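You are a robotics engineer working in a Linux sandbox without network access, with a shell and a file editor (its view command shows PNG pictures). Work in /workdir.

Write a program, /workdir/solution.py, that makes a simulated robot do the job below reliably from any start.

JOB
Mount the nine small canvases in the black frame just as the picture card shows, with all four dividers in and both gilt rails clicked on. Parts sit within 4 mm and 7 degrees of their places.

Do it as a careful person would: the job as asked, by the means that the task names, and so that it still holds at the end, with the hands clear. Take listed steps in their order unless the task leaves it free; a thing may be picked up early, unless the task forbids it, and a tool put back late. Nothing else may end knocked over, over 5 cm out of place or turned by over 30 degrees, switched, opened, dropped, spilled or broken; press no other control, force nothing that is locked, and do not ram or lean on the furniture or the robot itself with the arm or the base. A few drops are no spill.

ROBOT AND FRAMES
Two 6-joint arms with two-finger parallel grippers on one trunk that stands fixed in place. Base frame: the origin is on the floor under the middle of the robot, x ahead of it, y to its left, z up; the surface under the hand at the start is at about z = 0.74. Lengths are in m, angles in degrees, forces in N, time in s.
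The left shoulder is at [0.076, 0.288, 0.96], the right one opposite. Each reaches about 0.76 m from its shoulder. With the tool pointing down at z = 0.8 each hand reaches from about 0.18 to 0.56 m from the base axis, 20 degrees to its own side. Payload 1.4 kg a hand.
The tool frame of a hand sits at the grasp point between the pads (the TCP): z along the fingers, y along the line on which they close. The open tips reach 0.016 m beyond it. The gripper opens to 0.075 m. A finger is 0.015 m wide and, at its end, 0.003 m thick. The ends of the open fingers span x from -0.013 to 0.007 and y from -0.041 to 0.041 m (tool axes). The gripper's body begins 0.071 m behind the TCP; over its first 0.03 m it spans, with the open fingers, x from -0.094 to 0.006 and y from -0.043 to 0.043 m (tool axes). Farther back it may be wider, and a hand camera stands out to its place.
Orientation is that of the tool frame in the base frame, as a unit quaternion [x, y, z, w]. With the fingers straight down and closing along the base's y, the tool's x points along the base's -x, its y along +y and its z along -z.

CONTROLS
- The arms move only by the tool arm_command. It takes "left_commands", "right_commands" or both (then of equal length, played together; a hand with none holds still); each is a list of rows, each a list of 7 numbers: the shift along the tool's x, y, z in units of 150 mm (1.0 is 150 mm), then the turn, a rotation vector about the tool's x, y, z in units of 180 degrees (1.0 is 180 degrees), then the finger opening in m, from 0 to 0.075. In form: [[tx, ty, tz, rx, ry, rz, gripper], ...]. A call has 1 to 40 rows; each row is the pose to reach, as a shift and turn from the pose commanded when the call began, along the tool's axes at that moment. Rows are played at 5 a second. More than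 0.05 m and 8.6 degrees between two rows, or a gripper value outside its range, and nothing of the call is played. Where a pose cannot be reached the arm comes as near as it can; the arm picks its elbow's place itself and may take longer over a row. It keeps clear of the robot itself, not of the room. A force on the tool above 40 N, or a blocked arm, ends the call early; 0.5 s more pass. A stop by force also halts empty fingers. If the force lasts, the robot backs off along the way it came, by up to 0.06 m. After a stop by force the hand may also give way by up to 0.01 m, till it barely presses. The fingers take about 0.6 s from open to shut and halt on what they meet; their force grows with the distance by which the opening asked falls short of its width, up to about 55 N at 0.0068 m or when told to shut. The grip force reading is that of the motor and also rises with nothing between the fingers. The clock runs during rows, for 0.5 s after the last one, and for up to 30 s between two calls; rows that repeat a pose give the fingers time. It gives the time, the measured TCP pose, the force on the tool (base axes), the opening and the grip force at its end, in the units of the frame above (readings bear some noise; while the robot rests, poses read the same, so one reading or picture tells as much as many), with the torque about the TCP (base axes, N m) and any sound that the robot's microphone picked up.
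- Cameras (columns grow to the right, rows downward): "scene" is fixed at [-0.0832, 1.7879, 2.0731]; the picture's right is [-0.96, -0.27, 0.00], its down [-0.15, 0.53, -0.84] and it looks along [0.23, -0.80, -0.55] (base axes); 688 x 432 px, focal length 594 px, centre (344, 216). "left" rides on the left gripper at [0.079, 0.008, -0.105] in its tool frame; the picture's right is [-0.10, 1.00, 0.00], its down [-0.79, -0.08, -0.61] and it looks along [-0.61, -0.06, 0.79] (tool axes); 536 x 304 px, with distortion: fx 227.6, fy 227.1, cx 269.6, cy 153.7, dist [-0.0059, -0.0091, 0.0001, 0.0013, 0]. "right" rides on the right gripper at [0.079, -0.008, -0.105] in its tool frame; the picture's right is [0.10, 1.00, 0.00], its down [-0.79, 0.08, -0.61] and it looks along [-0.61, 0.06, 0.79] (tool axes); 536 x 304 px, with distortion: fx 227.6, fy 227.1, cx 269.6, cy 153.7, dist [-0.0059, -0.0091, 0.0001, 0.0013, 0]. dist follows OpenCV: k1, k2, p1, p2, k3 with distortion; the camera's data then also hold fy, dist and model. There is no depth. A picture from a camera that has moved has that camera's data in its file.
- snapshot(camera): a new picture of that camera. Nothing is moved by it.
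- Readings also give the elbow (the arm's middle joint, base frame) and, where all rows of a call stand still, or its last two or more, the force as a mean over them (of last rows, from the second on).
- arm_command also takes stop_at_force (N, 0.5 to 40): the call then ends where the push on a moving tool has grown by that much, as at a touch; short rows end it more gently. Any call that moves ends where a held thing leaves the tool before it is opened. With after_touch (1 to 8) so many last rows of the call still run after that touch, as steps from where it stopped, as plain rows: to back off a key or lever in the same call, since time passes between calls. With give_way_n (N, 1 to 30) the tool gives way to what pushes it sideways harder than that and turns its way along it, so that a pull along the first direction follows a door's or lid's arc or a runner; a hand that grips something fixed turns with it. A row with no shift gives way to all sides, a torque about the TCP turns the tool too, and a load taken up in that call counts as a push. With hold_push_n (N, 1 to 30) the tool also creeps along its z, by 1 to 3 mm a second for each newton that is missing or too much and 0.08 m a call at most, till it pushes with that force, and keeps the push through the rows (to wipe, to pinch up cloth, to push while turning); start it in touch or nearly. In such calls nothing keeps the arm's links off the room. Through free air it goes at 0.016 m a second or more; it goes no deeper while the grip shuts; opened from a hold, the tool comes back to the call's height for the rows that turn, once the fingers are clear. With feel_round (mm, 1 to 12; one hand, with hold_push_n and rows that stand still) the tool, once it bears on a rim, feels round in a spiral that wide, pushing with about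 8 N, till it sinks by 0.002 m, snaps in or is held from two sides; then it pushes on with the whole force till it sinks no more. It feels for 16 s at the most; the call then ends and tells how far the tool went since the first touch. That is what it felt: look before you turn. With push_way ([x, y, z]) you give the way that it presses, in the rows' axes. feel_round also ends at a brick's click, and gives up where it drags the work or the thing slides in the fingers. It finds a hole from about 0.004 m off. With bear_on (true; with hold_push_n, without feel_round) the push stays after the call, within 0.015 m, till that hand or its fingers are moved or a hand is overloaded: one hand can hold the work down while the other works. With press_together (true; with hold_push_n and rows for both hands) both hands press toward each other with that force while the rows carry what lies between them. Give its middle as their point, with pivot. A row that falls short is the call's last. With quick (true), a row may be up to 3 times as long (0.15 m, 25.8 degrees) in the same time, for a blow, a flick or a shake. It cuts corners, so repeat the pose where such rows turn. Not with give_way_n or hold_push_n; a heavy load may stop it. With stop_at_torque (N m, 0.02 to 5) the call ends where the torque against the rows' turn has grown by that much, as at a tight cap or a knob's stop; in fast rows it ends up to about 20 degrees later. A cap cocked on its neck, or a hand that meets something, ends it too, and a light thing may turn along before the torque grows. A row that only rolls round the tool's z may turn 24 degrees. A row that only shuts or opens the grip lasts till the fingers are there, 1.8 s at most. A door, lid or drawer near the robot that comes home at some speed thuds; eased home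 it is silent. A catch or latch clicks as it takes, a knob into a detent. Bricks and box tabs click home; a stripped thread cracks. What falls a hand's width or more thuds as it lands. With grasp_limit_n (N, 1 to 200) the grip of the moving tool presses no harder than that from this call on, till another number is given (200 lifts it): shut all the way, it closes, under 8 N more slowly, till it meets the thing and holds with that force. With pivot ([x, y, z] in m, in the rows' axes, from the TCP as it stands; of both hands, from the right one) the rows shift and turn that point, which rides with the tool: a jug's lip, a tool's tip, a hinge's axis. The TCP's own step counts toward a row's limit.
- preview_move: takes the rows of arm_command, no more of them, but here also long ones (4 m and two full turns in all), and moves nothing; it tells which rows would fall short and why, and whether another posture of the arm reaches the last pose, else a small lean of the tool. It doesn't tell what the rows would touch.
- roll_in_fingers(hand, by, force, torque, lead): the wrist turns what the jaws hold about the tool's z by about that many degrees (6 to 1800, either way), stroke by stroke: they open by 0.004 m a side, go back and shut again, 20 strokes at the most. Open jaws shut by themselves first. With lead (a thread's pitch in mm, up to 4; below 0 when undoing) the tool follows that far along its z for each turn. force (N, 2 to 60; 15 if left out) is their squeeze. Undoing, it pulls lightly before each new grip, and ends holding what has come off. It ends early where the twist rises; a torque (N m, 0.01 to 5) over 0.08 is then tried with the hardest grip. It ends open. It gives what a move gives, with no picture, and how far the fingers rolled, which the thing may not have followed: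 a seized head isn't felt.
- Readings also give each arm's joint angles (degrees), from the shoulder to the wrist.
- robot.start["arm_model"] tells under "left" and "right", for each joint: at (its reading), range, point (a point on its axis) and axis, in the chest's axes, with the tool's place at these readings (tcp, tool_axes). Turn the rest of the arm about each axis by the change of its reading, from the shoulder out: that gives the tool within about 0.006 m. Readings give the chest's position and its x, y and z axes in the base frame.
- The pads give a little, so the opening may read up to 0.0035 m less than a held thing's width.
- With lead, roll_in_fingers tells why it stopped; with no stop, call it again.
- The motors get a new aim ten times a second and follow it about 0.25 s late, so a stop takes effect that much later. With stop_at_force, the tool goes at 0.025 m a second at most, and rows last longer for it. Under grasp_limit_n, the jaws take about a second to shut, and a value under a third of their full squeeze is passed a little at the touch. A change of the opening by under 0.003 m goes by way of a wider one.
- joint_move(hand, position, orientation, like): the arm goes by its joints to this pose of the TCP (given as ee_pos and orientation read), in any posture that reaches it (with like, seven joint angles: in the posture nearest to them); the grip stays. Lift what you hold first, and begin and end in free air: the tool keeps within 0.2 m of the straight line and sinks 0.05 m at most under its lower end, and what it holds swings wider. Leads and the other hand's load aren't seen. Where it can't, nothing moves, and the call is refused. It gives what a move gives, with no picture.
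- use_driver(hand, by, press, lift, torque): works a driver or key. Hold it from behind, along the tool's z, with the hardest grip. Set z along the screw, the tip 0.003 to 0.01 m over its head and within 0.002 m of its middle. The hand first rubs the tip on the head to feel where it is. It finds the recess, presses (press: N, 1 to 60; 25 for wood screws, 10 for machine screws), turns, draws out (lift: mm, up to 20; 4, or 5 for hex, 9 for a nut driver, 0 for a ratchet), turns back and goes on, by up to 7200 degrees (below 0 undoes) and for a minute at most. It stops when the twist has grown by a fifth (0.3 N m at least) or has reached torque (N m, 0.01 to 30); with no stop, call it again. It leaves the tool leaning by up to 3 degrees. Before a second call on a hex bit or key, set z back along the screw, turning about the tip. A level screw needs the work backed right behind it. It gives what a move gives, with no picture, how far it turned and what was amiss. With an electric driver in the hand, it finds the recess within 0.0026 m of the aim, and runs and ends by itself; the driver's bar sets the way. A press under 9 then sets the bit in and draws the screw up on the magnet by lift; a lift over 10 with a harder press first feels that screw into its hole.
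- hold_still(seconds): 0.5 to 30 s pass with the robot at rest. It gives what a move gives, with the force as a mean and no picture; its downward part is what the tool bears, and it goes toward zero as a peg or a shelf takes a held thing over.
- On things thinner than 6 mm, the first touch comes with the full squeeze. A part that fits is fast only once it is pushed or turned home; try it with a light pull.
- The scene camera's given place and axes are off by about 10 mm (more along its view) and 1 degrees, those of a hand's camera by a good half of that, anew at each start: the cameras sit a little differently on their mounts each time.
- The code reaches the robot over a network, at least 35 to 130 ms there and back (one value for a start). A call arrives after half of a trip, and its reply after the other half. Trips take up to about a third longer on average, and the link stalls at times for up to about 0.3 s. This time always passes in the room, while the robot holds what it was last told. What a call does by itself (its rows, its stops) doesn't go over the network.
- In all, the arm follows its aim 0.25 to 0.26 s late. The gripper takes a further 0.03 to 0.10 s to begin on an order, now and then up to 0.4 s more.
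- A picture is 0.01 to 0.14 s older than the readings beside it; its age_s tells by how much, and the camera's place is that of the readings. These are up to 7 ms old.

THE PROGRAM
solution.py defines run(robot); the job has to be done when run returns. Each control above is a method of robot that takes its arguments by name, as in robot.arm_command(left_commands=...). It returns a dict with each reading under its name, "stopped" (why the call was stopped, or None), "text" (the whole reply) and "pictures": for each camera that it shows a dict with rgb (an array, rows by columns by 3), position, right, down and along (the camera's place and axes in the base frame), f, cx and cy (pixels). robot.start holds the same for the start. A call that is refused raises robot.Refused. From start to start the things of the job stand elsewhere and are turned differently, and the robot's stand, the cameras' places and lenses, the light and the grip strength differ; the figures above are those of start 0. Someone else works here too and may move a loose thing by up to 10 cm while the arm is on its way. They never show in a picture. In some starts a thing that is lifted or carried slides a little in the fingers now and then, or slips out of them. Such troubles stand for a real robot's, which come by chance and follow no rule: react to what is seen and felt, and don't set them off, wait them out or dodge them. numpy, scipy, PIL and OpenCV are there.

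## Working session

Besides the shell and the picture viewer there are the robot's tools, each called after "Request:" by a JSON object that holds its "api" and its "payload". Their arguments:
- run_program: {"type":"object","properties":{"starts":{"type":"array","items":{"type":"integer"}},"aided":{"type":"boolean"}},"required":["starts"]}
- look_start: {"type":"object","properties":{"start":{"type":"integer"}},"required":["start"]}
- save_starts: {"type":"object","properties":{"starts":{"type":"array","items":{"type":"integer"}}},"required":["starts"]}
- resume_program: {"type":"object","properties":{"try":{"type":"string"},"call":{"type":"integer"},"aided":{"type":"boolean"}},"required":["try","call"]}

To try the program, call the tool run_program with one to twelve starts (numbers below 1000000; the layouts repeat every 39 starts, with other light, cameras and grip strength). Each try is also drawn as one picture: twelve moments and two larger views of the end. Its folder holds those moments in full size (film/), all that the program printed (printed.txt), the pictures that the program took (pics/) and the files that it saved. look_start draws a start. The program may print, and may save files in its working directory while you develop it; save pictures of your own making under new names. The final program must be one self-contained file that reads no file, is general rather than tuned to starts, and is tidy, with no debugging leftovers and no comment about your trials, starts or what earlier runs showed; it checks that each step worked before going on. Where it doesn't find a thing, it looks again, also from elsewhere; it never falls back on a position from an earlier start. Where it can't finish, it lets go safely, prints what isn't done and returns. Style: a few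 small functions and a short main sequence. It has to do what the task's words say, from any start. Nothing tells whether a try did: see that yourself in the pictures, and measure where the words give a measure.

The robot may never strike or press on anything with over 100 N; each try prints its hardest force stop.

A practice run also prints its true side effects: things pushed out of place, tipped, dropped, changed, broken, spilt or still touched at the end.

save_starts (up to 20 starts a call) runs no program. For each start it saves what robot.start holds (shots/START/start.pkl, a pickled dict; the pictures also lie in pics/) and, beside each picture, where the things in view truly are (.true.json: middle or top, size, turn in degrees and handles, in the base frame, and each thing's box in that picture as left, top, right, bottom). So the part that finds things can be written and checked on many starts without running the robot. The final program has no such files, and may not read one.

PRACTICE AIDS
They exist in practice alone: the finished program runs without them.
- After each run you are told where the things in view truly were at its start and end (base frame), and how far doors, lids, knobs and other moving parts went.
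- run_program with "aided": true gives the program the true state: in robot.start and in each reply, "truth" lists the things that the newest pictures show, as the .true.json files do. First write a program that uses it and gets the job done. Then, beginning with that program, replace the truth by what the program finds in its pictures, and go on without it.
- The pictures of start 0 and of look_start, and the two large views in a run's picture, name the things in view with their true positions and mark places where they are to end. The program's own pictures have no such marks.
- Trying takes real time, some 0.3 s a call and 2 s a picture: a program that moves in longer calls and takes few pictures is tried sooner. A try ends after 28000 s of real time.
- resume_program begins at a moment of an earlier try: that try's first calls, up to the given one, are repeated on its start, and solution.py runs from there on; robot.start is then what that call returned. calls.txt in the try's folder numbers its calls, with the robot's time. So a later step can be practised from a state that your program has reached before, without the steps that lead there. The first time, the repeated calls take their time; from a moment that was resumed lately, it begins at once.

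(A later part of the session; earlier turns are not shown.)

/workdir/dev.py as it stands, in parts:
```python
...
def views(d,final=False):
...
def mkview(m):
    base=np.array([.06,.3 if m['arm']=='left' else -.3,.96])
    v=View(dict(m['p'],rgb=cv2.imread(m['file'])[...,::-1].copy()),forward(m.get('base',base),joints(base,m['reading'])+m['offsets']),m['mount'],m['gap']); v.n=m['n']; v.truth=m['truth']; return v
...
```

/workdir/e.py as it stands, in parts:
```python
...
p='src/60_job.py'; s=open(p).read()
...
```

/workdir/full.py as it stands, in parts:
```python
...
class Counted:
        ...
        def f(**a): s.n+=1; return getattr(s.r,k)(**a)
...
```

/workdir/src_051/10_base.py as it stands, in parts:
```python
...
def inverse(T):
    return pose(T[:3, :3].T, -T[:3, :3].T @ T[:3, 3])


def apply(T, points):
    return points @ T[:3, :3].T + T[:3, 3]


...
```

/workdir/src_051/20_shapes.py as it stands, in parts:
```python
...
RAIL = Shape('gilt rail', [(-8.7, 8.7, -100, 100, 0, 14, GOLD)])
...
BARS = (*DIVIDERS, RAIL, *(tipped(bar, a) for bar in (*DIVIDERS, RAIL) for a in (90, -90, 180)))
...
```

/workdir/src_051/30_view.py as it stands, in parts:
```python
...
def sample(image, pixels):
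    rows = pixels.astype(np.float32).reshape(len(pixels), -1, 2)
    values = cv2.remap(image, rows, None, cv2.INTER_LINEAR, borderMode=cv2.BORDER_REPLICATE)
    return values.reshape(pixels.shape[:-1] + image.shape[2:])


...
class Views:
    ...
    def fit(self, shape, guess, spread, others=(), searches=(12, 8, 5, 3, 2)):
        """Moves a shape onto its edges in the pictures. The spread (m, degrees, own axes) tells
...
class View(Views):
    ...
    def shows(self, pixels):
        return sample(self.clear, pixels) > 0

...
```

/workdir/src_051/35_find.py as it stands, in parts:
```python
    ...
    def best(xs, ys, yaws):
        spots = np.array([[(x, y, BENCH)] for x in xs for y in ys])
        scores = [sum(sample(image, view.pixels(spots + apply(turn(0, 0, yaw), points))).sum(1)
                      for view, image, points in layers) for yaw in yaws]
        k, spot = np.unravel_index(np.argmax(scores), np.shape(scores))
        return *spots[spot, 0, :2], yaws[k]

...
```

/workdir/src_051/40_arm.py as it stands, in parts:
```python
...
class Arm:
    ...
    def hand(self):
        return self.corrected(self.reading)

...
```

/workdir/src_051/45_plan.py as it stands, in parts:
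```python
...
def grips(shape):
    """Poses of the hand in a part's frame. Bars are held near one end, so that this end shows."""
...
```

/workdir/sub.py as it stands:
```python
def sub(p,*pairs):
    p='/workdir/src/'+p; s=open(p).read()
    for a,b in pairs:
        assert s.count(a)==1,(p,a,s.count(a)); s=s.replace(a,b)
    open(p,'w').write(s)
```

View /workdir/v/f53.png

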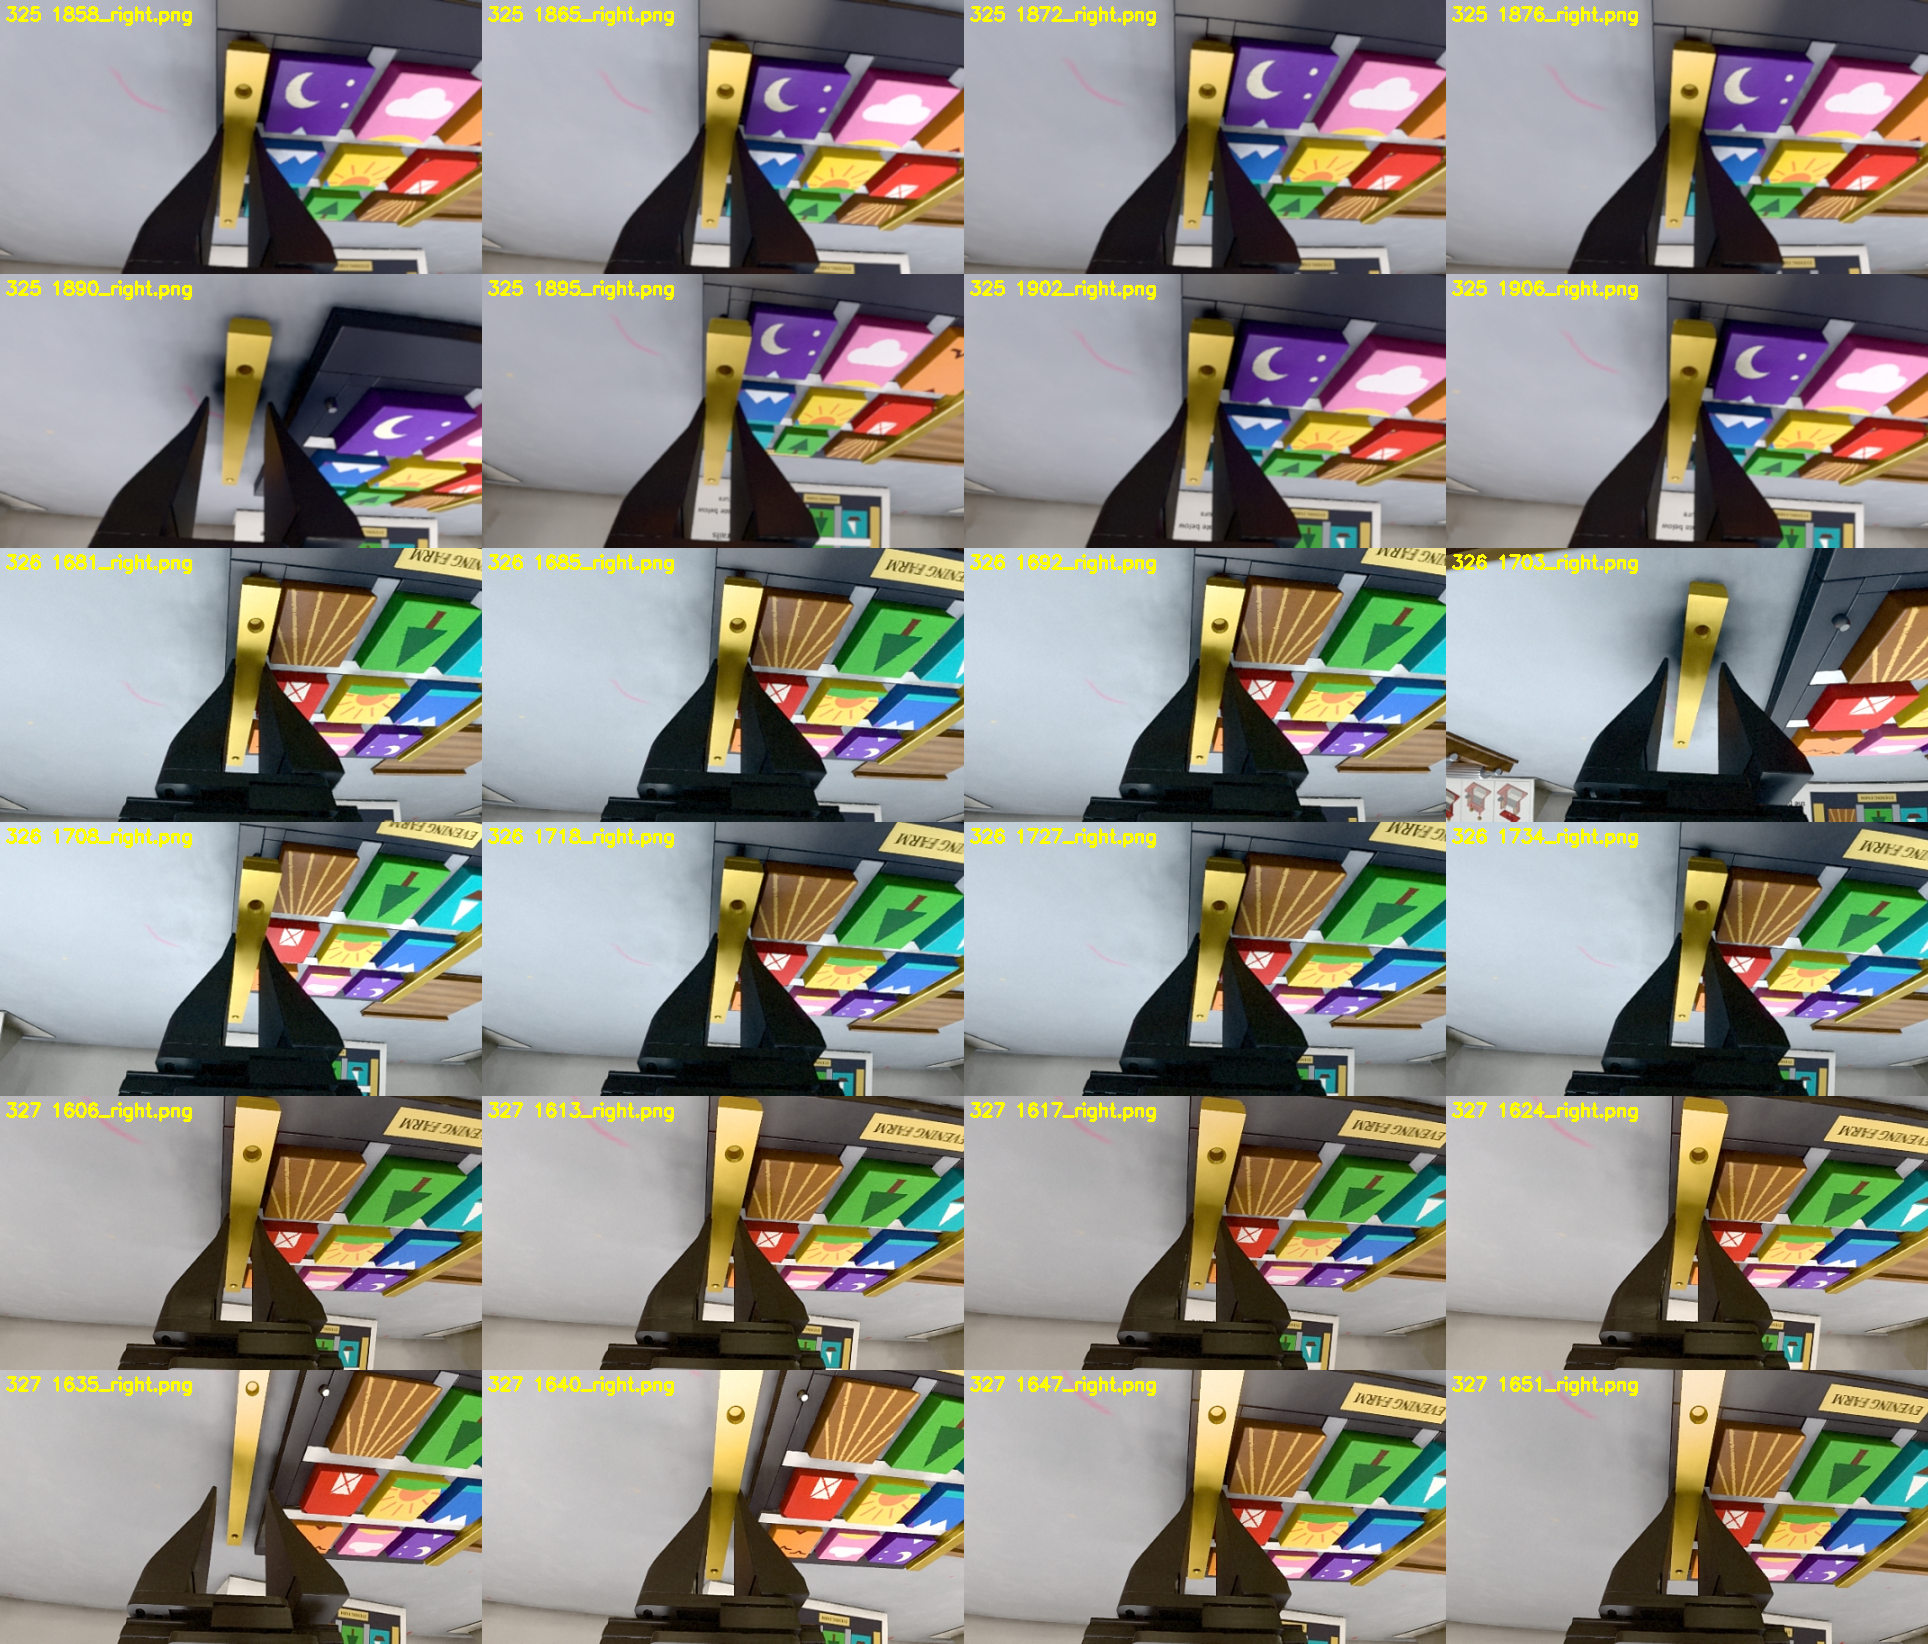

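```bash
cd /workdir && cat src/50_bench.py | sed -n 1,400p | grep -v "# DEV$" | sed -n 14,365p
```

```text
PARKED = (0.26, 55, 0.96, 55, 0)
# Views round the frame: yaw, lean and distance.
CALIBRATION = ((0, 0, 0.3), (-60, 0, 0.25), (-25, 22, 0.3), (0, 28, 0.42), (0, 10, 0.42),
               (0, 22, 0.24), (60, 0, 0.25), (0, 0, 0.21))
WHOLE_FRAME = outline(FRAME)[::7]


def from_side(T, side):
    """Rates the places of a camera by how well they look at a pose from one of its sides."""
    return lambda eyes: 4 * np.abs(unit(eyes) @ T[:3, 0] - 0.5 * side)


class Part:
    """A loose part has a pose on the bench; a mounted one has a place in the frame."""

    def __init__(self, shape):
        self.shape, self.pose, self.place = shape, None, None
        self.just_found, self.askew = False, False
        self.moves, self.misses, self.failures = 0, 0, 0


class Bench:
    """The two arms and what they have seen of the frame, the card and the parts."""

    def __init__(self, robot):
        self.sounds, self.hold = [], None
        self.left = Arm(robot, 'left', 1, self.sounds)
        self.right = Arm(robot, 'right', -1, self.sounds)
        self.arms, self.busy = (self.left, self.right), {self.left, self.right}
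        self.parts = [Part(shape) for shape in (*DIVIDERS, *DIVIDERS, *CANVASES, RAIL, RAIL)]
        self.places = {SHORT: [flat(x, 0, 0.006, 0) for x in (-0.033, 0.033)],
                       LONG: [flat(0, y, 0.006, 90) for y in (-0.033, 0.033)],
                       RAIL: [flat(x, 0, 0.016, 0) for x in (-0.107, 0.107)]}
        self.frame, self.body, self.fixed, self.hints = None, FRAME, [], []
        self.edge, self.span, self.current, self.slides = None, None, None, 0

    @property
    def clicks(self):
        """How many rails are clicked on, by what has been heard."""
        return self.sounds.count('snap') - self.sounds.count('pop')

    def use(self, arm):
        """Parks the arms that are not this one."""
        for other in self.busy - {arm}:
            other.travel(other.around(*PARKED))
        self.busy = {arm} - {None}
        return arm

    def look_from(self, arm, station):
        with contextlib.suppress(Trouble):
            self.use(arm).travel(arm.within(arm.around(*station)))
        return arm.look()

    def look_at(self, points, rate):
        """A picture of the points by the arm that sees them best."""
        arm = min(self.arms, key=lambda arm: np.linalg.norm(points.mean(0) - arm.base)
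                  - 0.15 * (arm in self.busy))
        self.use(arm).opening = 0
        arm.travel(arm.vantage(points, rate))
        return arm.look()

    def set_place(self, part, place):
        """Notes that a part is mounted, or no longer; the frame's model then shows that."""
        part.place, bars, canvases = place, frame_boxes(), []
        for other in self.mounted():
            (bars if other.shape in BARS else canvases).extend(other.shape.boxes_at(other.place))
        self.body = Shape('frame', bars, 0.004, loose=canvases)

    def mounted(self):
        return [part for part in self.parts if part.place is not None]

    def loose(self, but=None):
        return [part for part in self.parts
                if part.place is None and part.pose is not None and part is not but]

    def missing(self):
        return [part for part in self.parts if part.pose is None]

    def scene(self, part):
        """The bodies that may lie beside a part or hide it."""
        return [(self.body, self.frame)] + [(other.shape, other.pose) for other in self.loose(part)
                                            if distance(other.pose, part.pose) < 0.15]

    def obstacles(self, but=None):
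        return (self.fixed + [block(part.shape, part.pose) for part in self.loose(but)]
                + [block(part.shape, self.frame @ part.place) for part in self.mounted()])

    def is_over_frame(self, T, room=0.0):
        return (np.abs(inverse(self.frame) @ T)[:2, 3] < FRAME.half + room).all()

    def beside(self, part):
        """What the fingers have to keep clear of as they take a part."""
        frame = [] if self.is_over_frame(part.pose) else [block(FRAME, self.frame)]
        return self.obstacles(part) + frame

    def free_spots(self, part, avoid=()):
        """Poses where a part may be set down: on the bench, and for bars on the frame's rim."""
        points, is_bar = outline(part.shape), part.shape in BARS
        poses = np.array([flat(x, y, BENCH, yaw_of(self.frame) + yaw)
                          for x in np.arange(max(self.edge + 0.04, 0.24), 0.52, 0.028)
                          for y in np.arange(-0.46, 0.44, 0.04)
                          for yaw in (range(0, 180, 15) if is_bar else range(0, 360, 30))])
        obstacles = self.obstacles(part) + [block(FRAME, T) for T in (self.frame, *avoid)]
        x, y, _ = np.moveaxis(carried(poses, points), -1, 0)
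        free = ((intrusion(poses, points, obstacles) < -0.018) & (x.min(1) > self.edge + 0.01)
                & (y.min(1) > self.span[0]) & (y.max(1) < self.span[1]))
        if not free.any():
            raise Lost(f'the bench has no room for a {part.shape.name}')
        rims = np.array([self.frame @ flat(x, y, 0.016, 90)
                         for x in (-0.011, 0.011) for y in (-0.112, 0.112)])
        rim_free = intrusion(rims, points, self.obstacles(part)) < -0.005
        return [*poses[free], *rims[rim_free & (is_bar and not len(avoid))]]

    def calibrate(self, arm):
        """Finds the frame, and from views of it how the arm and its camera truly stand."""
        views = [self.look_from(arm, station) for station in SEARCH[:3]]
        arm.find_mount(views)
        arm.opening = 0
        for view in itertools.chain(views, (self.look_from(arm, station) for station in SEARCH)):
            frame, quality = find_frame(view, FRAME, view.on_bench(268, 110), 1)
            if quality > 0.6:
                self.frame = frame
                if any(self.circle_frame(arm) for _ in range(2)):
                    return self.frame
        raise Lost(f'the {arm.name} camera does not find the frame')

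    def calibrate_both(self):
        """Calibrates the arms and, if the frame has stayed, lets them agree on where it is."""
        left, right = [self.calibrate(arm) for arm in self.arms]
        if distance(left, right) < 0.02:
            half = (right - left)[:3, 3] / 2
            self.frame = shift(*-half) @ right
            for arm in self.arms:
                arm.base = arm.base + arm.side * half
                arm.goal = arm.corrected(arm.aim)

    def circle_frame(self, arm):
        """Calibrates an arm on views of the frame from all round; tells whether they agree."""
        centre, sightings, misfit = self.frame[:3, 3], [], np.inf
        bearing = np.degrees(np.arctan2(*(centre - arm.base)[1::-1]))
        for yaw, lean, away in CALIBRATION:
            with contextlib.suppress(Trouble):
                arm.travel(arm.within(facing(centre, bearing + yaw, lean, away, 28)))
            view = arm.look()
            if sightings:
                spread, searches = [0.015] * 3 + [4] * 3, (16, 10, 6, 4, 3, 2)
                seen, quality = view.fit(FRAME, self.frame, spread, (), searches)
            else:
                seen, quality = find_frame(view, FRAME, centre, 1)
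            if quality > (0.5 if sightings else 0.6):
                guess = levelled(self.frame if sightings else seen, BENCH)
                sightings.append((arm.reading, inverse(view.camera) @ seen))
                self.frame, misfit = arm.calibrate(sightings, guess)
        return len(sightings) >= 6 and misfit < 2.5

    def see_frame(self, view, held=()):
        """Corrects the frame's pose from a picture; tells whether it is where it was thought."""
        first = None
        for slack, searches in ((1, (12, 8, 5, 3, 2)), (3, (24, 20, 14, 10, 6, 4, 2))):
            spread = (0.005 * slack, 0.005 * slack, 0.004, 1, 1, 1.5 * slack)
            seen, quality = view.fit(self.body, self.frame, spread, held, searches)
            if quality > (0.47 if slack > 1 and distance(seen, first) < 0.001 else 0.55):
                self.frame = seen
                return True
            first = seen
        return False

    def find_frame_again(self, arm):
        """Looks for the frame from above; what the hand holds stays in it."""
        for station in SEARCH:
            view = self.look_from(arm, station)
            frame, quality = find_frame(view, self.body, self.frame[:3, 3], 0.2, self.frame)
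            if quality > 0.55:
                self.frame = frame
                return
        raise Lost('the frame is not found')

    def check_frame(self, points=WHOLE_FRAME, rate=lambda eyes: 0):
        """A picture of points of the frame, in which the frame's pose is found anew."""
        view = self.look_at(apply(self.frame, points), rate)
        if not self.see_frame(view):
            self.find_frame_again(*self.busy)
            view = self.look_at(apply(self.frame, points), rate)
            self.see_frame(view)
        return view

    def read_card(self):
        """Finds the picture card and notes each canvas's place from it."""
        views = []
        for station in CARD_VIEWS:
            views += [self.look_from(arm, station) for arm in (self.right, self.left)]
            card = find_card(views)
            order = read_card(views, card)
            if order:
                for shape, cell in zip(order, CELLS):
                    self.places[shape] = [flat(*cell, 0.006, 0)]
                self.left.card = self.right.card = card
                self.fixed.append((card @ shift(0.056, 0.018, 0), np.array([0.21, 0.098]), 0.265))
                return
        raise Lost('the picture card is not read')

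    def heights_at(self, T):
        """The heights above the bench that a stray canvas may lie at here."""
        if distance(T, self.frame) < 0.24:
            return BENCH + np.array([0.006, 0.016, 0.028])
        if any(distance(T, part.pose) < 0.1 for part in self.loose()):
            return BENCH + np.array([0.011, 0.022])
        return ()

    def is_on_bench(self, seen):
        """Whether a sighting lies on the bench, and not in it or in the card's drawing."""
        x, y, z = seen.pose[:3, 3]
        sight = np.linspace(seen.eye, (x, y, z), 40)
        nearest = self.edge + 0.02 if seen.sunlit else 0.15
        return (nearest < x < 0.92 and abs(y) < 0.7 and -0.006 < z - BENCH < 0.04
                and room_to_card(self.left.card, sight) > 0.017)

    def likely(self, found):
        """The sightings that may be loose parts, best first."""
        return sorted((seen for seen in found if seen.quality > 0.22 and self.is_on_bench(seen)),
                      key=lambda seen: -seen.quality)

    def detect(self, view, shapes, heights=lambda T: ()):
        """The sightings of these shapes in a picture."""
        middle = view.on_bench(268, 90)
        found = [seen for shape in CANVASES if shape in shapes
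                 for seen in find_canvas(view, shape, middle, heights)]
        for kinds in (DIVIDERS, (RAIL,)):
            if set(shapes) & set(kinds):
                found += find_bars(view, kinds, middle)
        return self.likely(found)

    def is_known(self, seen):
        """Whether a sighting shows a part whose place is known."""
        for part in self.loose() + self.mounted():
            T = part.pose if part.place is None else self.frame @ part.place
            spots = seen.pose, sighted(seen.eye, seen.pose, T[2, 3])
            if seen.shape in CANVASES:
                same = seen.quality < 0.68 and min(distance(T, spot) for spot in spots) < 0.038
            elif seen.measured:
                same = coincide(T, seen.pose, 0.0095, 0.007)
            else:
                same = any(coincide(T, spot, part.shape.half[0] + 0.007, 1) for spot in spots)
            if same and (part.shape in BARS) == (seen.shape in BARS):
                return True
        return False

    def adopt(self, found, doubt=0.0):
        """Gives the missing parts the poses of their sure sightings; returns the unsure ones."""
        for seen in found:
            part = next((part for part in self.missing() if part.shape is seen.shape.upright), None)
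            least = 0.55 if seen.shape in BARS else 0.68
            if part and seen.quality > least - doubt and not self.is_known(seen):
                beside = [(self.frame, FRAME.half, 1)]
                beside += [(other.pose, other.shape.half, 1) for other in self.loose()]
                height = seen.pose[2, 3] - BENCH
                on_rest = part.shape in DIVIDERS and abs(height - REST_HEIGHT) < 0.005
                part.askew = (intrusion(seen.pose, outline(part.shape), beside) > 0 or seen.sunlit
                              or (height > 0.005 and not on_rest) or abs(seen.pose[2, 1]) > 0.04)
                part.shape, part.pose, part.just_found = seen.shape, seen.pose, doubt > 0
                if on_rest and not part.askew:
                    self.add_rest(part)
        return self.unknown(found)

    def unknown(self, found):
        """The poses of those sightings that may be missing parts."""
        wanted = [part.shape for part in self.missing()]
        return [seen.pose for seen in found
                if seen.shape.upright in wanted and not self.is_known(seen)]

    def add_rest(self, divider):
        self.fixed.append((levelled(divider.pose, BENCH), np.array([0.024, 0.075]), REST_HEIGHT))

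    def survey(self):
        """Finds the parts, the rest under the dividers and the free part of the bench."""
        left, right = ([self.look_from(arm, station) for station in SURVEY] for arm in self.arms)
        self.edge = find_bench_edge(left + right)
        found = [seen for views, shapes in ((left, BARS), (right, CANVASES))
                 for view in views for seen in self.detect(view, shapes)]
        found.sort(key=lambda seen: -seen.quality)
        rest, quality = find_rest(left, found)
        if quality > 0.5:
            for part, (_, place) in zip(self.parts, ON_REST):
                part.pose = rest @ place
                self.add_rest(part)
        self.hints = self.adopt(found)[:6]
        self.locate()
        self.left.glare = self.right.glare = find_glare(left + right)
        ys = np.concatenate([apply(part.pose, outline(part.shape))[:, 1] for part in self.loose()])
        self.span = max(ys.min(), -0.5), min(ys.max() + 0.02, 0.5)
        for part in self.loose():
            if part.shape in DIVIDERS and part.pose[2, 3] < BENCH + 0.007:
                self.add_rest(part)

    def forget(self, part):
        """Notes that a part has to be looked for, first where it was last."""
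        self.hints.append(part.pose)
        part.shape, part.pose = part.shape.upright, None

    def forget_like(self, part):
        """Forgets a part and those like it, which may have moved with it or been taken for it."""
        kinds = DIVIDERS if part.shape.upright in DIVIDERS else (part.shape.upright,)
        for other in (part, *self.loose(part)):
            if other.pose is not None and other.shape.upright in kinds:
                self.forget(other)

    def look_round(self, T):
        """Looks for the missing parts round a pose from either side; gives what is still unsure."""
        square = np.array([(x, y, 0) for x in (-1, 1) for y in (-1, 1)])
        size = (0.06, 0.11, 0) if any(part.shape in BARS for part in self.missing()) else 0.07
        points = apply(levelled(T, BENCH + 0.01), np.r_[size * square, 0.03 * square])
        views, unsure = [], []
        for side in (1, -1):
            if self.missing():
                views.append(self.look_at(points, from_side(T, side)))
                canvases = [part.shape for part in self.missing() if part.shape in CANVASES]
                unsure += self.adopt(self.detect(views[-1], canvases, self.heights_at), 0.14)
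        others = [(self.body, self.frame)] + [(part.shape, part.pose) for part in self.loose()
                                              if distance(part.pose, T) < 0.2]
        bars = [seen for bar in BARS if bar in [part.shape for part in self.missing()]
                for seen in find_stray_bars(Views(*views), bar, T, others)]
        return unsure + self.adopt(self.likely(bars), 0.05)

    def locate(self):
        """Finds the missing parts. If one does not turn up, another may have been taken for it."""
        if not self.search():
            self.forget_like(self.missing()[0])
            if not self.search():
                raise Lost(f'a {self.missing()[0].shape.name} is not found')

    def search(self):
        """Looks for the missing parts near the hints, then all over; tells whether all show."""
        arms, looked = self.arms[::-1], []
        if any(part.shape in BARS for part in self.missing()):
            arms = self.arms
            self.check_frame()
        stations = [(arm, station) for tour in (SURVEY, CLOSER) for arm in arms for station in tour]
        while self.missing():
            if self.hints:
                T = self.hints.pop(0)
                if all(distance(T, spot) > 0.035 or abs(T[:3, 0] @ spot[:3, 0]) < 0.8
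                       for spot in looked):
                    looked.append(T)
                    self.hints += self.look_round(T)[:1]
            elif stations:
                view = self.look_from(*stations.pop(0))
                found = self.detect(view, [part.shape for part in self.missing()], self.heights_at)
                self.hints = self.unknown(found)[:2]
            else:
                return False
        self.hints = []
        return True
```

```bash
cd /workdir && grep -n "tipped\|upright" src/20_shapes.py src/35_find.py src/45_plan.py | grep -v DEV | cut -c1-170; sed -n '/^class Shape/,$p' src/20_shapes.py | head -150; sed -n '/^def divider_kind/,/^def /p' src/35_find.py; sed -n '/def pixels/,+12p;/def patch/,+14p' src/30_view.py; sed -n '/^def motif_turns/,/^def /p' src/35_find.py; python3 - <<'E'
import glob,cv2,numpy as np
rows=[]
for s in (325,326,327):
    fs=sorted(glob.glob(f'runs/053_start{s}/pics/*left.png'),key=lambda f:int(f.split('/')[-1].split('_')[0]))
    rows.append([cv2.imread(fs[1]),cv2.imread(fs[2]),cv2.imread(fs[3])])
fs=sorted(glob.glob(f'runs/053_start333/pics/*.png'),key=lambda f:int(f.split('/')[-1].split('_')[0]))
print(len(fs), [f.split('/')[-1] for f in fs[-5:]])
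cv2.imwrite('v/s53.png',np.vstack([np.hstack(r) for r in rows]))
E
```

```text
src/20_shapes.py:11:        self.upright, self.tipped, self.roll = self, 0, pose()
src/20_shapes.py:35:        """The short edges across a bar's top, and if it is tipped the upright ones at its ends."""
src/20_shapes.py:39:        for chosen, alike in ((on_top, [1, 2]), (at_ends & bool(self.tipped), [0, 1])):
src/20_shapes.py:103:def tipped(bar, angle):
src/20_shapes.py:108:    shape.upright, shape.tipped, shape.roll = bar, angle, T
src/20_shapes.py:121:BARS = (*DIVIDERS, RAIL, *(tipped(bar, a) for bar in (*DIVIDERS, RAIL) for a in (90, -90, 180)))
src/35_find.py:82:                upright = (shows_plate(view, seen) if last is None
src/35_find.py:84:                if quality > best[1] and upright:
src/35_find.py:100:    T, _ = view.slide(shape, T, reach, 0.0015 if shape.upright is SHORT else 0.0035, others)
src/35_find.py:112:    right = shown & (golden if shape.upright is RAIL else ~tinted)
src/35_find.py:113:    if shape.upright is LONG:
src/35_find.py:194:            ways = [(shape, 0) for shape in BARS if shape.upright is bar] + [(bar, 35), (bar, -35)]
src/35_find.py:201:                found.append(Sighting(quality - 0.05 * bool(shape.tipped or roll), shape, seen,
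src/45_plan.py:22:        point = (-{SHORT: 0.058, LONG: 0.056, RAIL: 0.045}[shape.upright], 0, shape.height - 0.008)
class Shape:
    """A body of boxes (x0, x1, y0, y1, z0, z1 in mm, colour), with points along its edges.
    Loose boxes hide what is behind them but give no edges."""

    def __init__(self, name, boxes, step=0.002, ground=(130, 132, 135), loose=()):
        self.name, self.ground, self.motif = name, np.array(ground, float), None
        self.upright, self.tipped, self.roll = self, 0, pose()
        every = [*boxes, *loose]
        self.boxes = np.array([np.sort(np.reshape(box[:6], (3, 2))).T for box in every]) / 1000
        self.colours = np.array([box[6] for box in every], float)
        self.half = self.boxes[:, 1, :2].max(0)
        self.height = self.boxes[:, 1, 2].max()
        self.points, self.tangents = self.edge_points(self.boxes[:len(boxes)], step)

    def edge_points(self, boxes, step):
        """Points along those edges of the boxes that are edges of the body, and their ways."""
        points, axes = [], []
        for (low, high), axis, u, v in itertools.product(boxes, range(3), (0, 1), (0, 1)):
            count = int((high - low)[axis] / step + 0.5)
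            points += [low + np.roll([(k + 0.5) / count, u, v], axis) * (high - low)
                       for k in range(count)]
            axes += [axis] * count
        points, axes, eye = np.array(points), np.array(axes), np.eye(3)
        filled = 0
        for u, v in itertools.product((-2e-5, 2e-5), repeat=2):
            near = (points + u * eye[(axes + 1) % 3] + v * eye[(axes + 2) % 3])[:, None]
            filled += ((near > self.boxes[:, 0]) & (near < self.boxes[:, 1])).all(2).any(1)
        return points[filled % 2 == 1], eye[axes[filled % 2 == 1]]

    def marks(self):
        """The short edges across a bar's top, and if it is tipped the upright ones at its ends."""
        x, y, z = self.points.T
        on_top = (self.tangents[:, 0] == 1) & (np.abs(x) < 0.0045) & (z > 0.004)
        at_ends = (self.tangents[:, 2] == 1) & (np.abs(y) > self.half[1] - 0.001) & (z > 0.002)
        for chosen, alike in ((on_top, [1, 2]), (at_ends & bool(self.tipped), [0, 1])):
            points = self.points[chosen].round(5)
            for mark in np.unique(points[:, alike], axis=0):
                yield points[(points[:, alike] == mark).all(1)]

    def boxes_at(self, T):
        """The boxes of the body where it lies square at a pose."""
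        return [(*np.ravel(1000 * apply(T, box).T), colour)
                for box, colour in zip(self.boxes, self.colours)]

    def hit(self, origin, rays):
        """Where each ray first meets the body (as a multiple of the ray) and the colour there."""
        slopes = (1 / np.where(np.abs(rays) < 1e-9, 1e-9, rays)).astype(np.float32)[:, None]
        boxes = (self.boxes - origin).astype(np.float32)
        first, second = boxes[:, 0] * slopes, boxes[:, 1] * slopes
        entries = np.minimum(first, second)
        enter, leave = entries.max(2), np.maximum(first, second).min(2)
        reach = np.where((enter <= leave) & (enter > 0), enter, np.inf)
        rows, box = np.arange(len(rays)), reach.argmin(1)
        reach, colour = reach[rows, box], self.colours[box]
        top, sides = colour, colour * np.where(colour.max(1) < 70, 0.25, 0.55)[:, None]
        if self.motif is not None:
            x, y, _ = (origin + rays * np.minimum(reach, 9)[:, None]).T
            top = self.motif[tuple(np.clip(12.5 + 500 * np.array([-y, x]), 0, 24).astype(int))]
        return reach, np.where(entries[rows, box].argmax(1)[:, None] == 2, top, sides)


BLACK, BACKING, GREY = (50, 50, 54), (90, 90, 94), (145, 145, 150)
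WHITE, GOLD, WOOD = (205, 203, 192), (190, 155, 45), (105, 75, 50)


def between_notches(end, width):
    return (-end, -33 - width / 2), (-33 + width / 2, 33 - width / 2), (33 + width / 2, end)


def frame_boxes():
    """The backing, the title plate, and the rim with its slots for the dividers."""
    boxes = [(-92.5, 92.5, -92.5, 92.5, 0, 6, BACKING),
             (-35.3, 35.3, -118.3, -103.8, 16, 16.3, GOLD)]
    for s in (1, -1):
        boxes += [(-122, 122, s * 99.5, s * 122, 0, 16, BLACK),
                  (s * 105.5, s * 122, -99.5, 99.5, 0, 16, BLACK),
                  (-105.5, 105.5, s * 92.5, s * 99.5, 0, 6, BLACK),
                  (s * 92.5, s * 105.5, -92.5, 92.5, 0, 11, BLACK)]
        boxes += [(a, b, s * 92.5, s * 99.5, 6, 16, BLACK) for a, b in between_notches(105.5, 15)]
        boxes += [(s * 92.5, s * 105.5, a, b, 11, 16, BLACK) for a, b in between_notches(92.5, 15)]
    return boxes


def canvas(name, colour, *strokes):
    """A canvas with its motif: strokes of (colour, width or 0 to fill, x, y, ...) in mm."""
    shape = Shape(name + ' canvas', [(-25, 25, -25, 25, 0, 22, colour)])
    motif = np.full((200, 200, 3), colour, np.uint8)
    for paint, width, *corners in strokes:
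        corners = np.int32(4 * np.reshape(corners, (-1, 2)))
        if width:
            cv2.polylines(motif, [np.r_[corners, corners[-1:]]], False, paint, int(4 * width))
        else:
            cv2.fillPoly(motif, [corners], paint)
    small = cv2.resize(np.float32(motif), (25, 25), interpolation=cv2.INTER_AREA)
    shape.motif = cv2.GaussianBlur(small, (0, 0), 0.6)
    return shape


def tipped(bar, angle):
    """The bar as it lies when it has rolled over by an angle, onto its side or its back."""
    middle = bar.height / 2 if angle == 180 else bar.half[0]
    T = shift(0, 0, middle) @ turn(0, angle, 0) @ shift(0, 0, -bar.height / 2)
    shape = Shape(bar.name, bar.boxes_at(T), ground=bar.ground)
    shape.upright, shape.tipped, shape.roll = bar, angle, T
    return shape


FRAME = Shape('frame', frame_boxes(), 0.004)
SHORT = Shape('grey divider', [(-6.8, 6.8, -98, 98, 0, 5, GREY)]
              + [(-6.8, 6.8, a, b, 5, 10, GREY) for a, b in between_notches(98, 16.4)],
              ground=(85, 85, 85))
LONG = Shape('white divider', [(-6.9, 6.9, -104, 104, 5, 10, WHITE)]
             + [(-6.9, 6.9, a, b, 0, 5, WHITE) for a, b in between_notches(91.5, 16)],
             ground=(115, 115, 115))
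RAIL = Shape('gilt rail', [(-8.7, 8.7, -100, 100, 0, 14, GOLD)])
DIVIDERS = (SHORT, LONG)
BARS = (*DIVIDERS, RAIL, *(tipped(bar, a) for bar in (*DIVIDERS, RAIL) for a in (90, -90, 180)))
ON_REST = [(shape, shift(0.044 * k - 0.066, 0, REST_HEIGHT))
           for k, shape in enumerate(2 * DIVIDERS)]
FULL_REST = Shape('rest', [(-85, 85, -70, 70, 0, 12, WOOD)]
                  + [box for shape, T in ON_REST for box in shape.boxes_at(T)], 0.004)

SNOW, DARK, PURPLE, TEAL = (240, 235, 225), (70, 35, 20), (95, 50, 146), (15, 152, 153)
YELLOW, ORANGE, GREEN, RED = (232, 190, 45), (235, 110, 45), (54, 152, 38), (208, 43, 34)
CANVASES = (
    canvas('moon', PURPLE, (SNOW, 23, 18, 16.5), (PURPLE, 20, 24.5, 13), (SNOW, 4, 40, 9),
           (SNOW, 4, 43.5, 24), (SNOW, 0, 18, 50, 23.5, 43, 29, 50)),
    canvas('cloud', (224, 122, 160), (SNOW, 13, 11, 21, 39, 21), (SNOW, 21, 25, 16.5),
           (YELLOW, 78, 28.5, 82)),
    canvas('bird', (245, 130, 37), (DARK, 2.2, 4, 8.5, 10, 9, 13.5, 14, 17, 9, 23, 8.5),
           (DARK, 2.2, 24, 16, 30, 16.5, 33.5, 21.5, 37, 16.5, 43, 16),
           ((120, 35, 30), 0, 19, 50, 24.5, 44, 30.5, 50)),
    canvas('mountain', (27, 86, 172), (SNOW, 0, 6, 0, 42.5, 0, 34.5, 13, 27, 4.5, 18, 15),
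           (TEAL, 15, 0, 50, 50, 50)),
    canvas('sun', YELLOW, (ORANGE, 25, 26.5, 39.5), (ORANGE, 2, 26.5, 7, 26.5, 22),
           (ORANGE, 2, 11, 12, 18, 24.5), (ORANGE, 2, 42, 12, 35, 24.5),
           (ORANGE, 2, 2, 25, 12, 31), (ORANGE, 2, 50, 26, 41, 31),
           (GREEN, 0, 0, 46, 29, 39, 50, 41.5, 50, 50, 0, 50)),
    canvas('barn', RED, (SNOW, 0, 15, 28, 34, 28, 34, 50, 15, 50), (RED, 1.5, 15, 28, 34, 51),
           (RED, 1.5, 34, 28, 15, 51)),
    canvas('lake', TEAL, (SNOW, 0, 23.5, 5.5, 23.5, 30, 39, 30),
           (DARK, 0, 10.5, 31.5, 40.5, 31.5, 35, 40.5, 16.5, 40.5)),
    canvas('tree', GREEN, (DARK, 5, 25, 35, 25, 44), ((20, 70, 30), 0, 25, 3.5, 12, 35, 38.5, 35)),
    canvas('field', (126, 78, 41), *(((215, 165, 90), 1.8, 25 + 4.8 * k, 0, 25 + 14.2 * k, 50)
                                     for k in np.arange(-2.5, 3))))
def divider_kind(view, T):
    """Grey or white, from close by: only a grey one has its notches on top, as dark steps."""
    line = view.pixels(apply(T, np.linspace((0, -0.065, 0.01), (0, 0.065, 0.01), 261)))
    level, shown = np.log(sample(view.sharp.mean(2), line) + 10), view.shows(line)
    dips = (np.minimum(level[:-20], level[20:]) - level[10:-10])[shown[:-20] & shown[20:]]
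    say('    dip %.2f shown %.2f' % (dips.max(initial=0), shown.mean()))  # DEV
    return SHORT if dips.max(initial=0) > 0.35 else LONG if shown.mean() > 0.8 else None


def find_lines(view, feature, around, inner, outer):
    def pixels(self, points):
        return self.project(apply(inverse(self.camera), points))

    def shows(self, pixels):
        return sample(self.clear, pixels) > 0

    def flattened(self, image, plane, cells, pitch):
        """The image as it lies on a plane, seen from above, and where that is in view."""
        steps = (np.arange(cells) - (cells - 1) / 2) * pitch
        x, y = np.meshgrid(steps, -steps)
        pixels = self.pixels(apply(plane, np.stack([x, y, 0 * x], -1)))
        return sample(image, pixels), self.shows(pixels)

def motif_turns(view, shape, T):
    """How well the motif shows on a canvas at a pose, and at its three quarter turns. Where
    sunlight lies on the canvas, the pose's own turn has the benefit of the doubt."""
    top = T @ shift(0, 0, shape.height)
    scores = [match_motif(view, shape, top @ turn(0, 0, 90 * k), 1)[0] for k in range(4)]
    return np.array([max(scores[0], 0.35) if is_sunlit(view, top) else scores[0], *scores[1:]])


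def find_canvas(view, shape, around, heights):
407 ['1066_left.png', '1068_left.png', '1070_left.png', '1072_left.png', '1074_left.png']
```

View /workdir/v/s53.png

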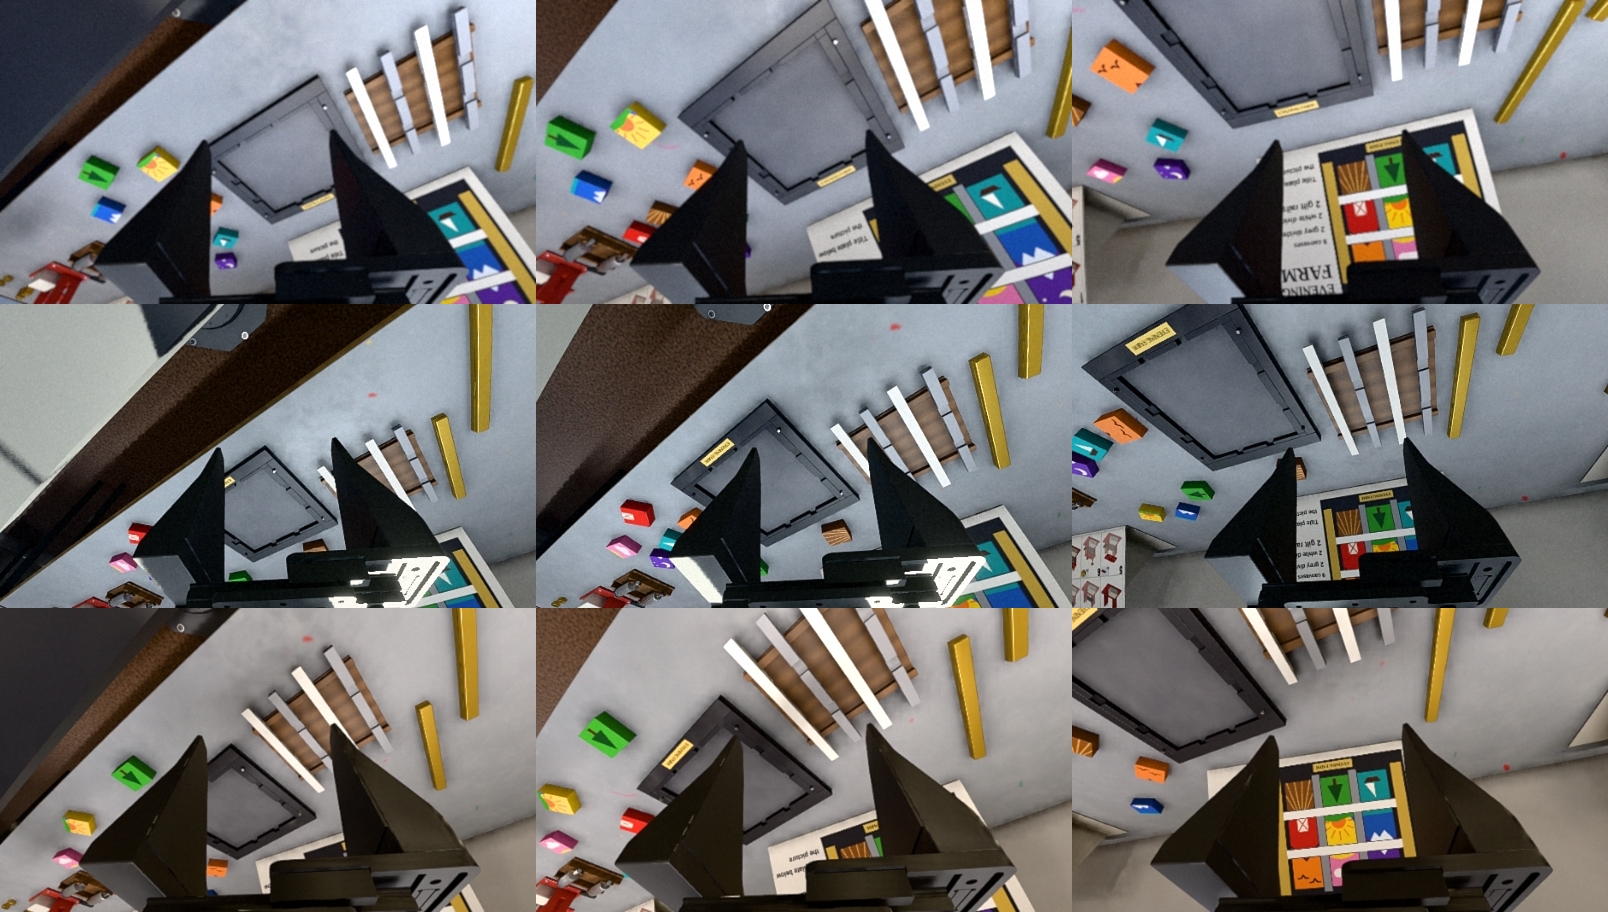

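```bash
cd /workdir && python3 - <<'E'
from sub import sub
sub('20_shapes.py',("ON_REST = [","RAIL_ON_BACK = BARS[-1]\nON_REST = ["))
sub('35_find.py',("def find_lines(",'''def hole_contrast(view, T):
    """How clearly pin holes show on the upper face of a rail, as they do on its underside."""
    x, y = np.meshgrid(np.linspace(-0.003, 0.003, 7), np.linspace(-0.085, 0.085, 341))
    pixels = view.pixels(apply(T, np.stack([x, y, 0 * x + RAIL.height], -1)))
    level, shown = np.log(sample(view.sharp.mean(2), pixels) + 10), view.shows(pixels)
    dips = (np.minimum(level[:-28], level[28:]) - level[14:-14]) * (shown[:-28] & shown[28:])
    return np.median(dips[np.abs(y[14:-14, 0]) > 0.05].max(0))


def find_lines('''),
("ways = [(shape, 0) for shape in BARS if shape.upright is bar] + [(bar, 35), (bar, -35)]","ways = [(bar, 35), (bar, -35)] + [(shape, 0) for shape in BARS\n                                              if shape.upright is bar and shape is not RAIL_ON_BACK]"))
E
sed -n '/^class View\b/,+22p' src/30_view.py; sed -n '/^def grips/,/^def /p' src/45_plan.py; grep -n "mount" src/40_arm.py | head -8; cat runs/053_start327/pics/1640_right.json | cut -c1-600
cat > t66.py <<'E'
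exec(open('dev.py').read())
from multiprocessing import Pool
def one(a):
    d,m=a
    try:
        v=mkview(m); best=(0,None)
        for G in grips(RAIL):
            T,q=v.fit(RAIL,v.hand@inverse(G),(0.001,0.004,0.0005,0.5,0.5,1),(),(8,5,3,2))
            if q>best[0]: best=(q,T)
        return d,m['file'].split('/')[-1],round(best[0],2),round(float(hole_contrast(v,best[1])),2)
    except Exception as e: return d,repr(e)
jobs=[]
for d in sorted(glob.glob('runs/047_start*')):
    ms=views(d); 
    jobs+=[(d,m) for m in ms if m['tag']=='pick gilt rail' and 0.014<m['gap']<0.019]
with Pool(8) as p:
    for r in p.map(one,jobs): print(r)
E
timeout 50 python3 t66.py; sed -n '/^def mkview/,+4p' dev.py
```

```text
class View(Views):
    """A hand camera's picture, with the camera's pose in the base frame."""

    def __init__(self, picture, hand, mount, gap):
        super().__init__(self)
        self.picture, self.hand, self.camera = picture, hand, hand @ mount
        self.rgb = balanced(picture['rgb'].astype(np.float32))
        self.sharp, self.soft = (cv2.GaussianBlur(self.rgb, (0, 0), s) for s in (0.7, 1.3))
        level = cv2.blur(picture['rgb'], (3, 3)).min(2)
        glaring = np.uint8(level > max(215, level.max() - 25.0))
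        self.burnt = cv2.erode(glaring, np.ones((5, 5), np.uint8))
        hidden = np.zeros(self.rgb.shape[:2], np.uint8)
        hidden[228:, 60:-60] = 1
        for side in (1, -1):
            finger = (np.r_[FINGER_OUTLINE, FINGER_ROOT] + [0, gap / 2, 0]) * [1, side, 1]
            hull = cv2.convexHull(np.int32(self.pixels(apply(hand, finger))))
            cv2.fillConvexPoly(hidden, hull, 1)
        self.clear = 1 - cv2.dilate(hidden, np.ones((9, 9), np.uint8))
        self.clear[:3], self.clear[-3:], self.clear[:, :3], self.clear[:, -3:] = 0, 0, 0, 0

    def project(self, points):
        """Pixels of points in the camera's own frame; those behind it land far outside."""
        lens = self.picture
def grips(shape):
    """Poses of the hand in a part's frame. Bars are held near one end, so that this end shows."""
    if shape is FRAME:
        choices = [(side, (along, rim, 0.009), lean) for side, rim, along, lean in
                   itertools.product((0, 90, 180, 270), (-0.107, 0.107), (-0.06, 0), (0, 16, 32))]
    elif shape in BARS:
        point = (-{SHORT: 0.058, LONG: 0.056, RAIL: 0.045}[shape.upright], 0, shape.height - 0.008)
        choices = [(side, point, lean) for side in (90, 270) for lean in range(0, 33, 8)]
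    else:
        choices = [(side, (-0.0003 * lean, 0, shape.height - 0.008), lean)
                   for side in (0, 90, 180, 270) for lean in (-26, -13, 0, 10, 20, 30, 40)]
    return [turn(0, 0, side) @ tip_at(point, hand_at(0, 0, 0, 0, lean))
            for side, point, lean in choices]


def width(shape):
67:        self.mount = self.rough_mount = inverse(self.reading) @ pose(axes, lens['position'])
120:        cameras = hands @ self.mount
138:        return View(reply['pictures'][self.name], self.hand, self.mount, self.gap)
237:    def find_mount(self, views):
242:            return views[0].project(apply(inverse(self.mount), points - offset))
256:        self.mount = self.rough_mount = shift(*offset) @ self.mount
259:        """Solves joint offsets, base and camera mount from (reading, frame in the camera) pairs;
269:            self.mount = tip @ from_vector(x[9:15]) @ inverse(tip) @ self.rough_mount
{"position": [0.3194, -0.2888, 0.896], "right": [-0.2916, 0.9546, -0.0611], "down": [0.6026, 0.2328, 0.7633], "along": [0.7429, 0.1857, -0.6431], "f": 227.6, "cx": 269.6, "cy": 153.7, "fy": 227.1, "dist": [-0.0059, -0.0091, 0.0001, 0.0013, 0], "model": "radial", "age_s": 0.027}
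('runs/047_start140', '501_left.png', 0.83, 0.0)
('runs/047_start140', '537_left.png', 0.78, 0.04)
('runs/047_start140', '555_left.png', 0.52, 0.04)
('runs/047_start140', '575_left.png', 0.49, 0.07)
('runs/047_start140', '598_left.png', 0.48, 0.04)
('runs/047_start140', '620_left.png', 0.46, 0.05)
('runs/047_start140', '640_right.png', 0.54, 0.0)
('runs/047_start141', '602_left.png', 0.88, 0.0)
('runs/047_start141', '627_left.png', 0.91, 0.16)
('runs/047_start142', '538_left.png', 0.95, 0.07)
('runs/047_start142', '565_left.png', 0.76, 0.0)
('runs/047_start142', '587_right.png', 0.78, 0.03)
('runs/047_start144', '715_left.png', 0.88, 0.0)
('runs/047_start144', '746_left.png', 0.97, 0.05)
('runs/047_start145', '588_left.png', 0.81, 0.0)
('runs/047_start145', '621_left.png', 0.98, 0.04)
('runs/047_start146', '558_left.png', 0.86, 0.0)
('runs/047_start146', '586_left.png', 0.86, 0.0)
('runs/047_start146', '601_right.png', 0.94, 0.0)
('runs/047_start146', '659_right.png', 0.87, 0.0)
('runs/047_start147', '622_left.png', 0.91, 0.08)
('runs/047_start147', '661_left.png', 0.91, 0.08)
('runs/047_start147', '677_right.png', 0.74, 0.0)
('runs/047_start148', '531_left.png', 0.9, 0.0)
('runs/047_start148', '561_left.png', 0.89, 0.06)
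('runs/047_start149', '565_left.png', 0.88, 0.0)
('runs/047_start149', '595_left.png', 0.98, 0.05)
('runs/047_start150', '595_left.png', 0.88, 0.0)
('runs/047_start150', '635_left.png', 0.95, 0.03)
('runs/047_start159', '772_left.png', 0.87, 0.06)
('runs/047_start159', '794_left.png', 0.89, 0.0)
('runs/047_start159', '807_right.png', 0.79, 0.03)
def mkview(m):
    base=np.array([.06,.3 if m['arm']=='left' else -.3,.96])
    v=View(dict(m['p'],rgb=cv2.imread(m['file'])[...,::-1].copy()),forward(m.get('base',base),joints(base,m['reading'])+m['offsets']),m['mount'],m['gap']); v.n=m['n']; v.truth=m['truth']; return v
def grid(ims,c):
    h=max(i.shape[0] for i in ims); w=max(i.shape[1] for i in ims); o=np.zeros(((len(ims)+c-1)//c*h,c*w,3),np.uint8)
```

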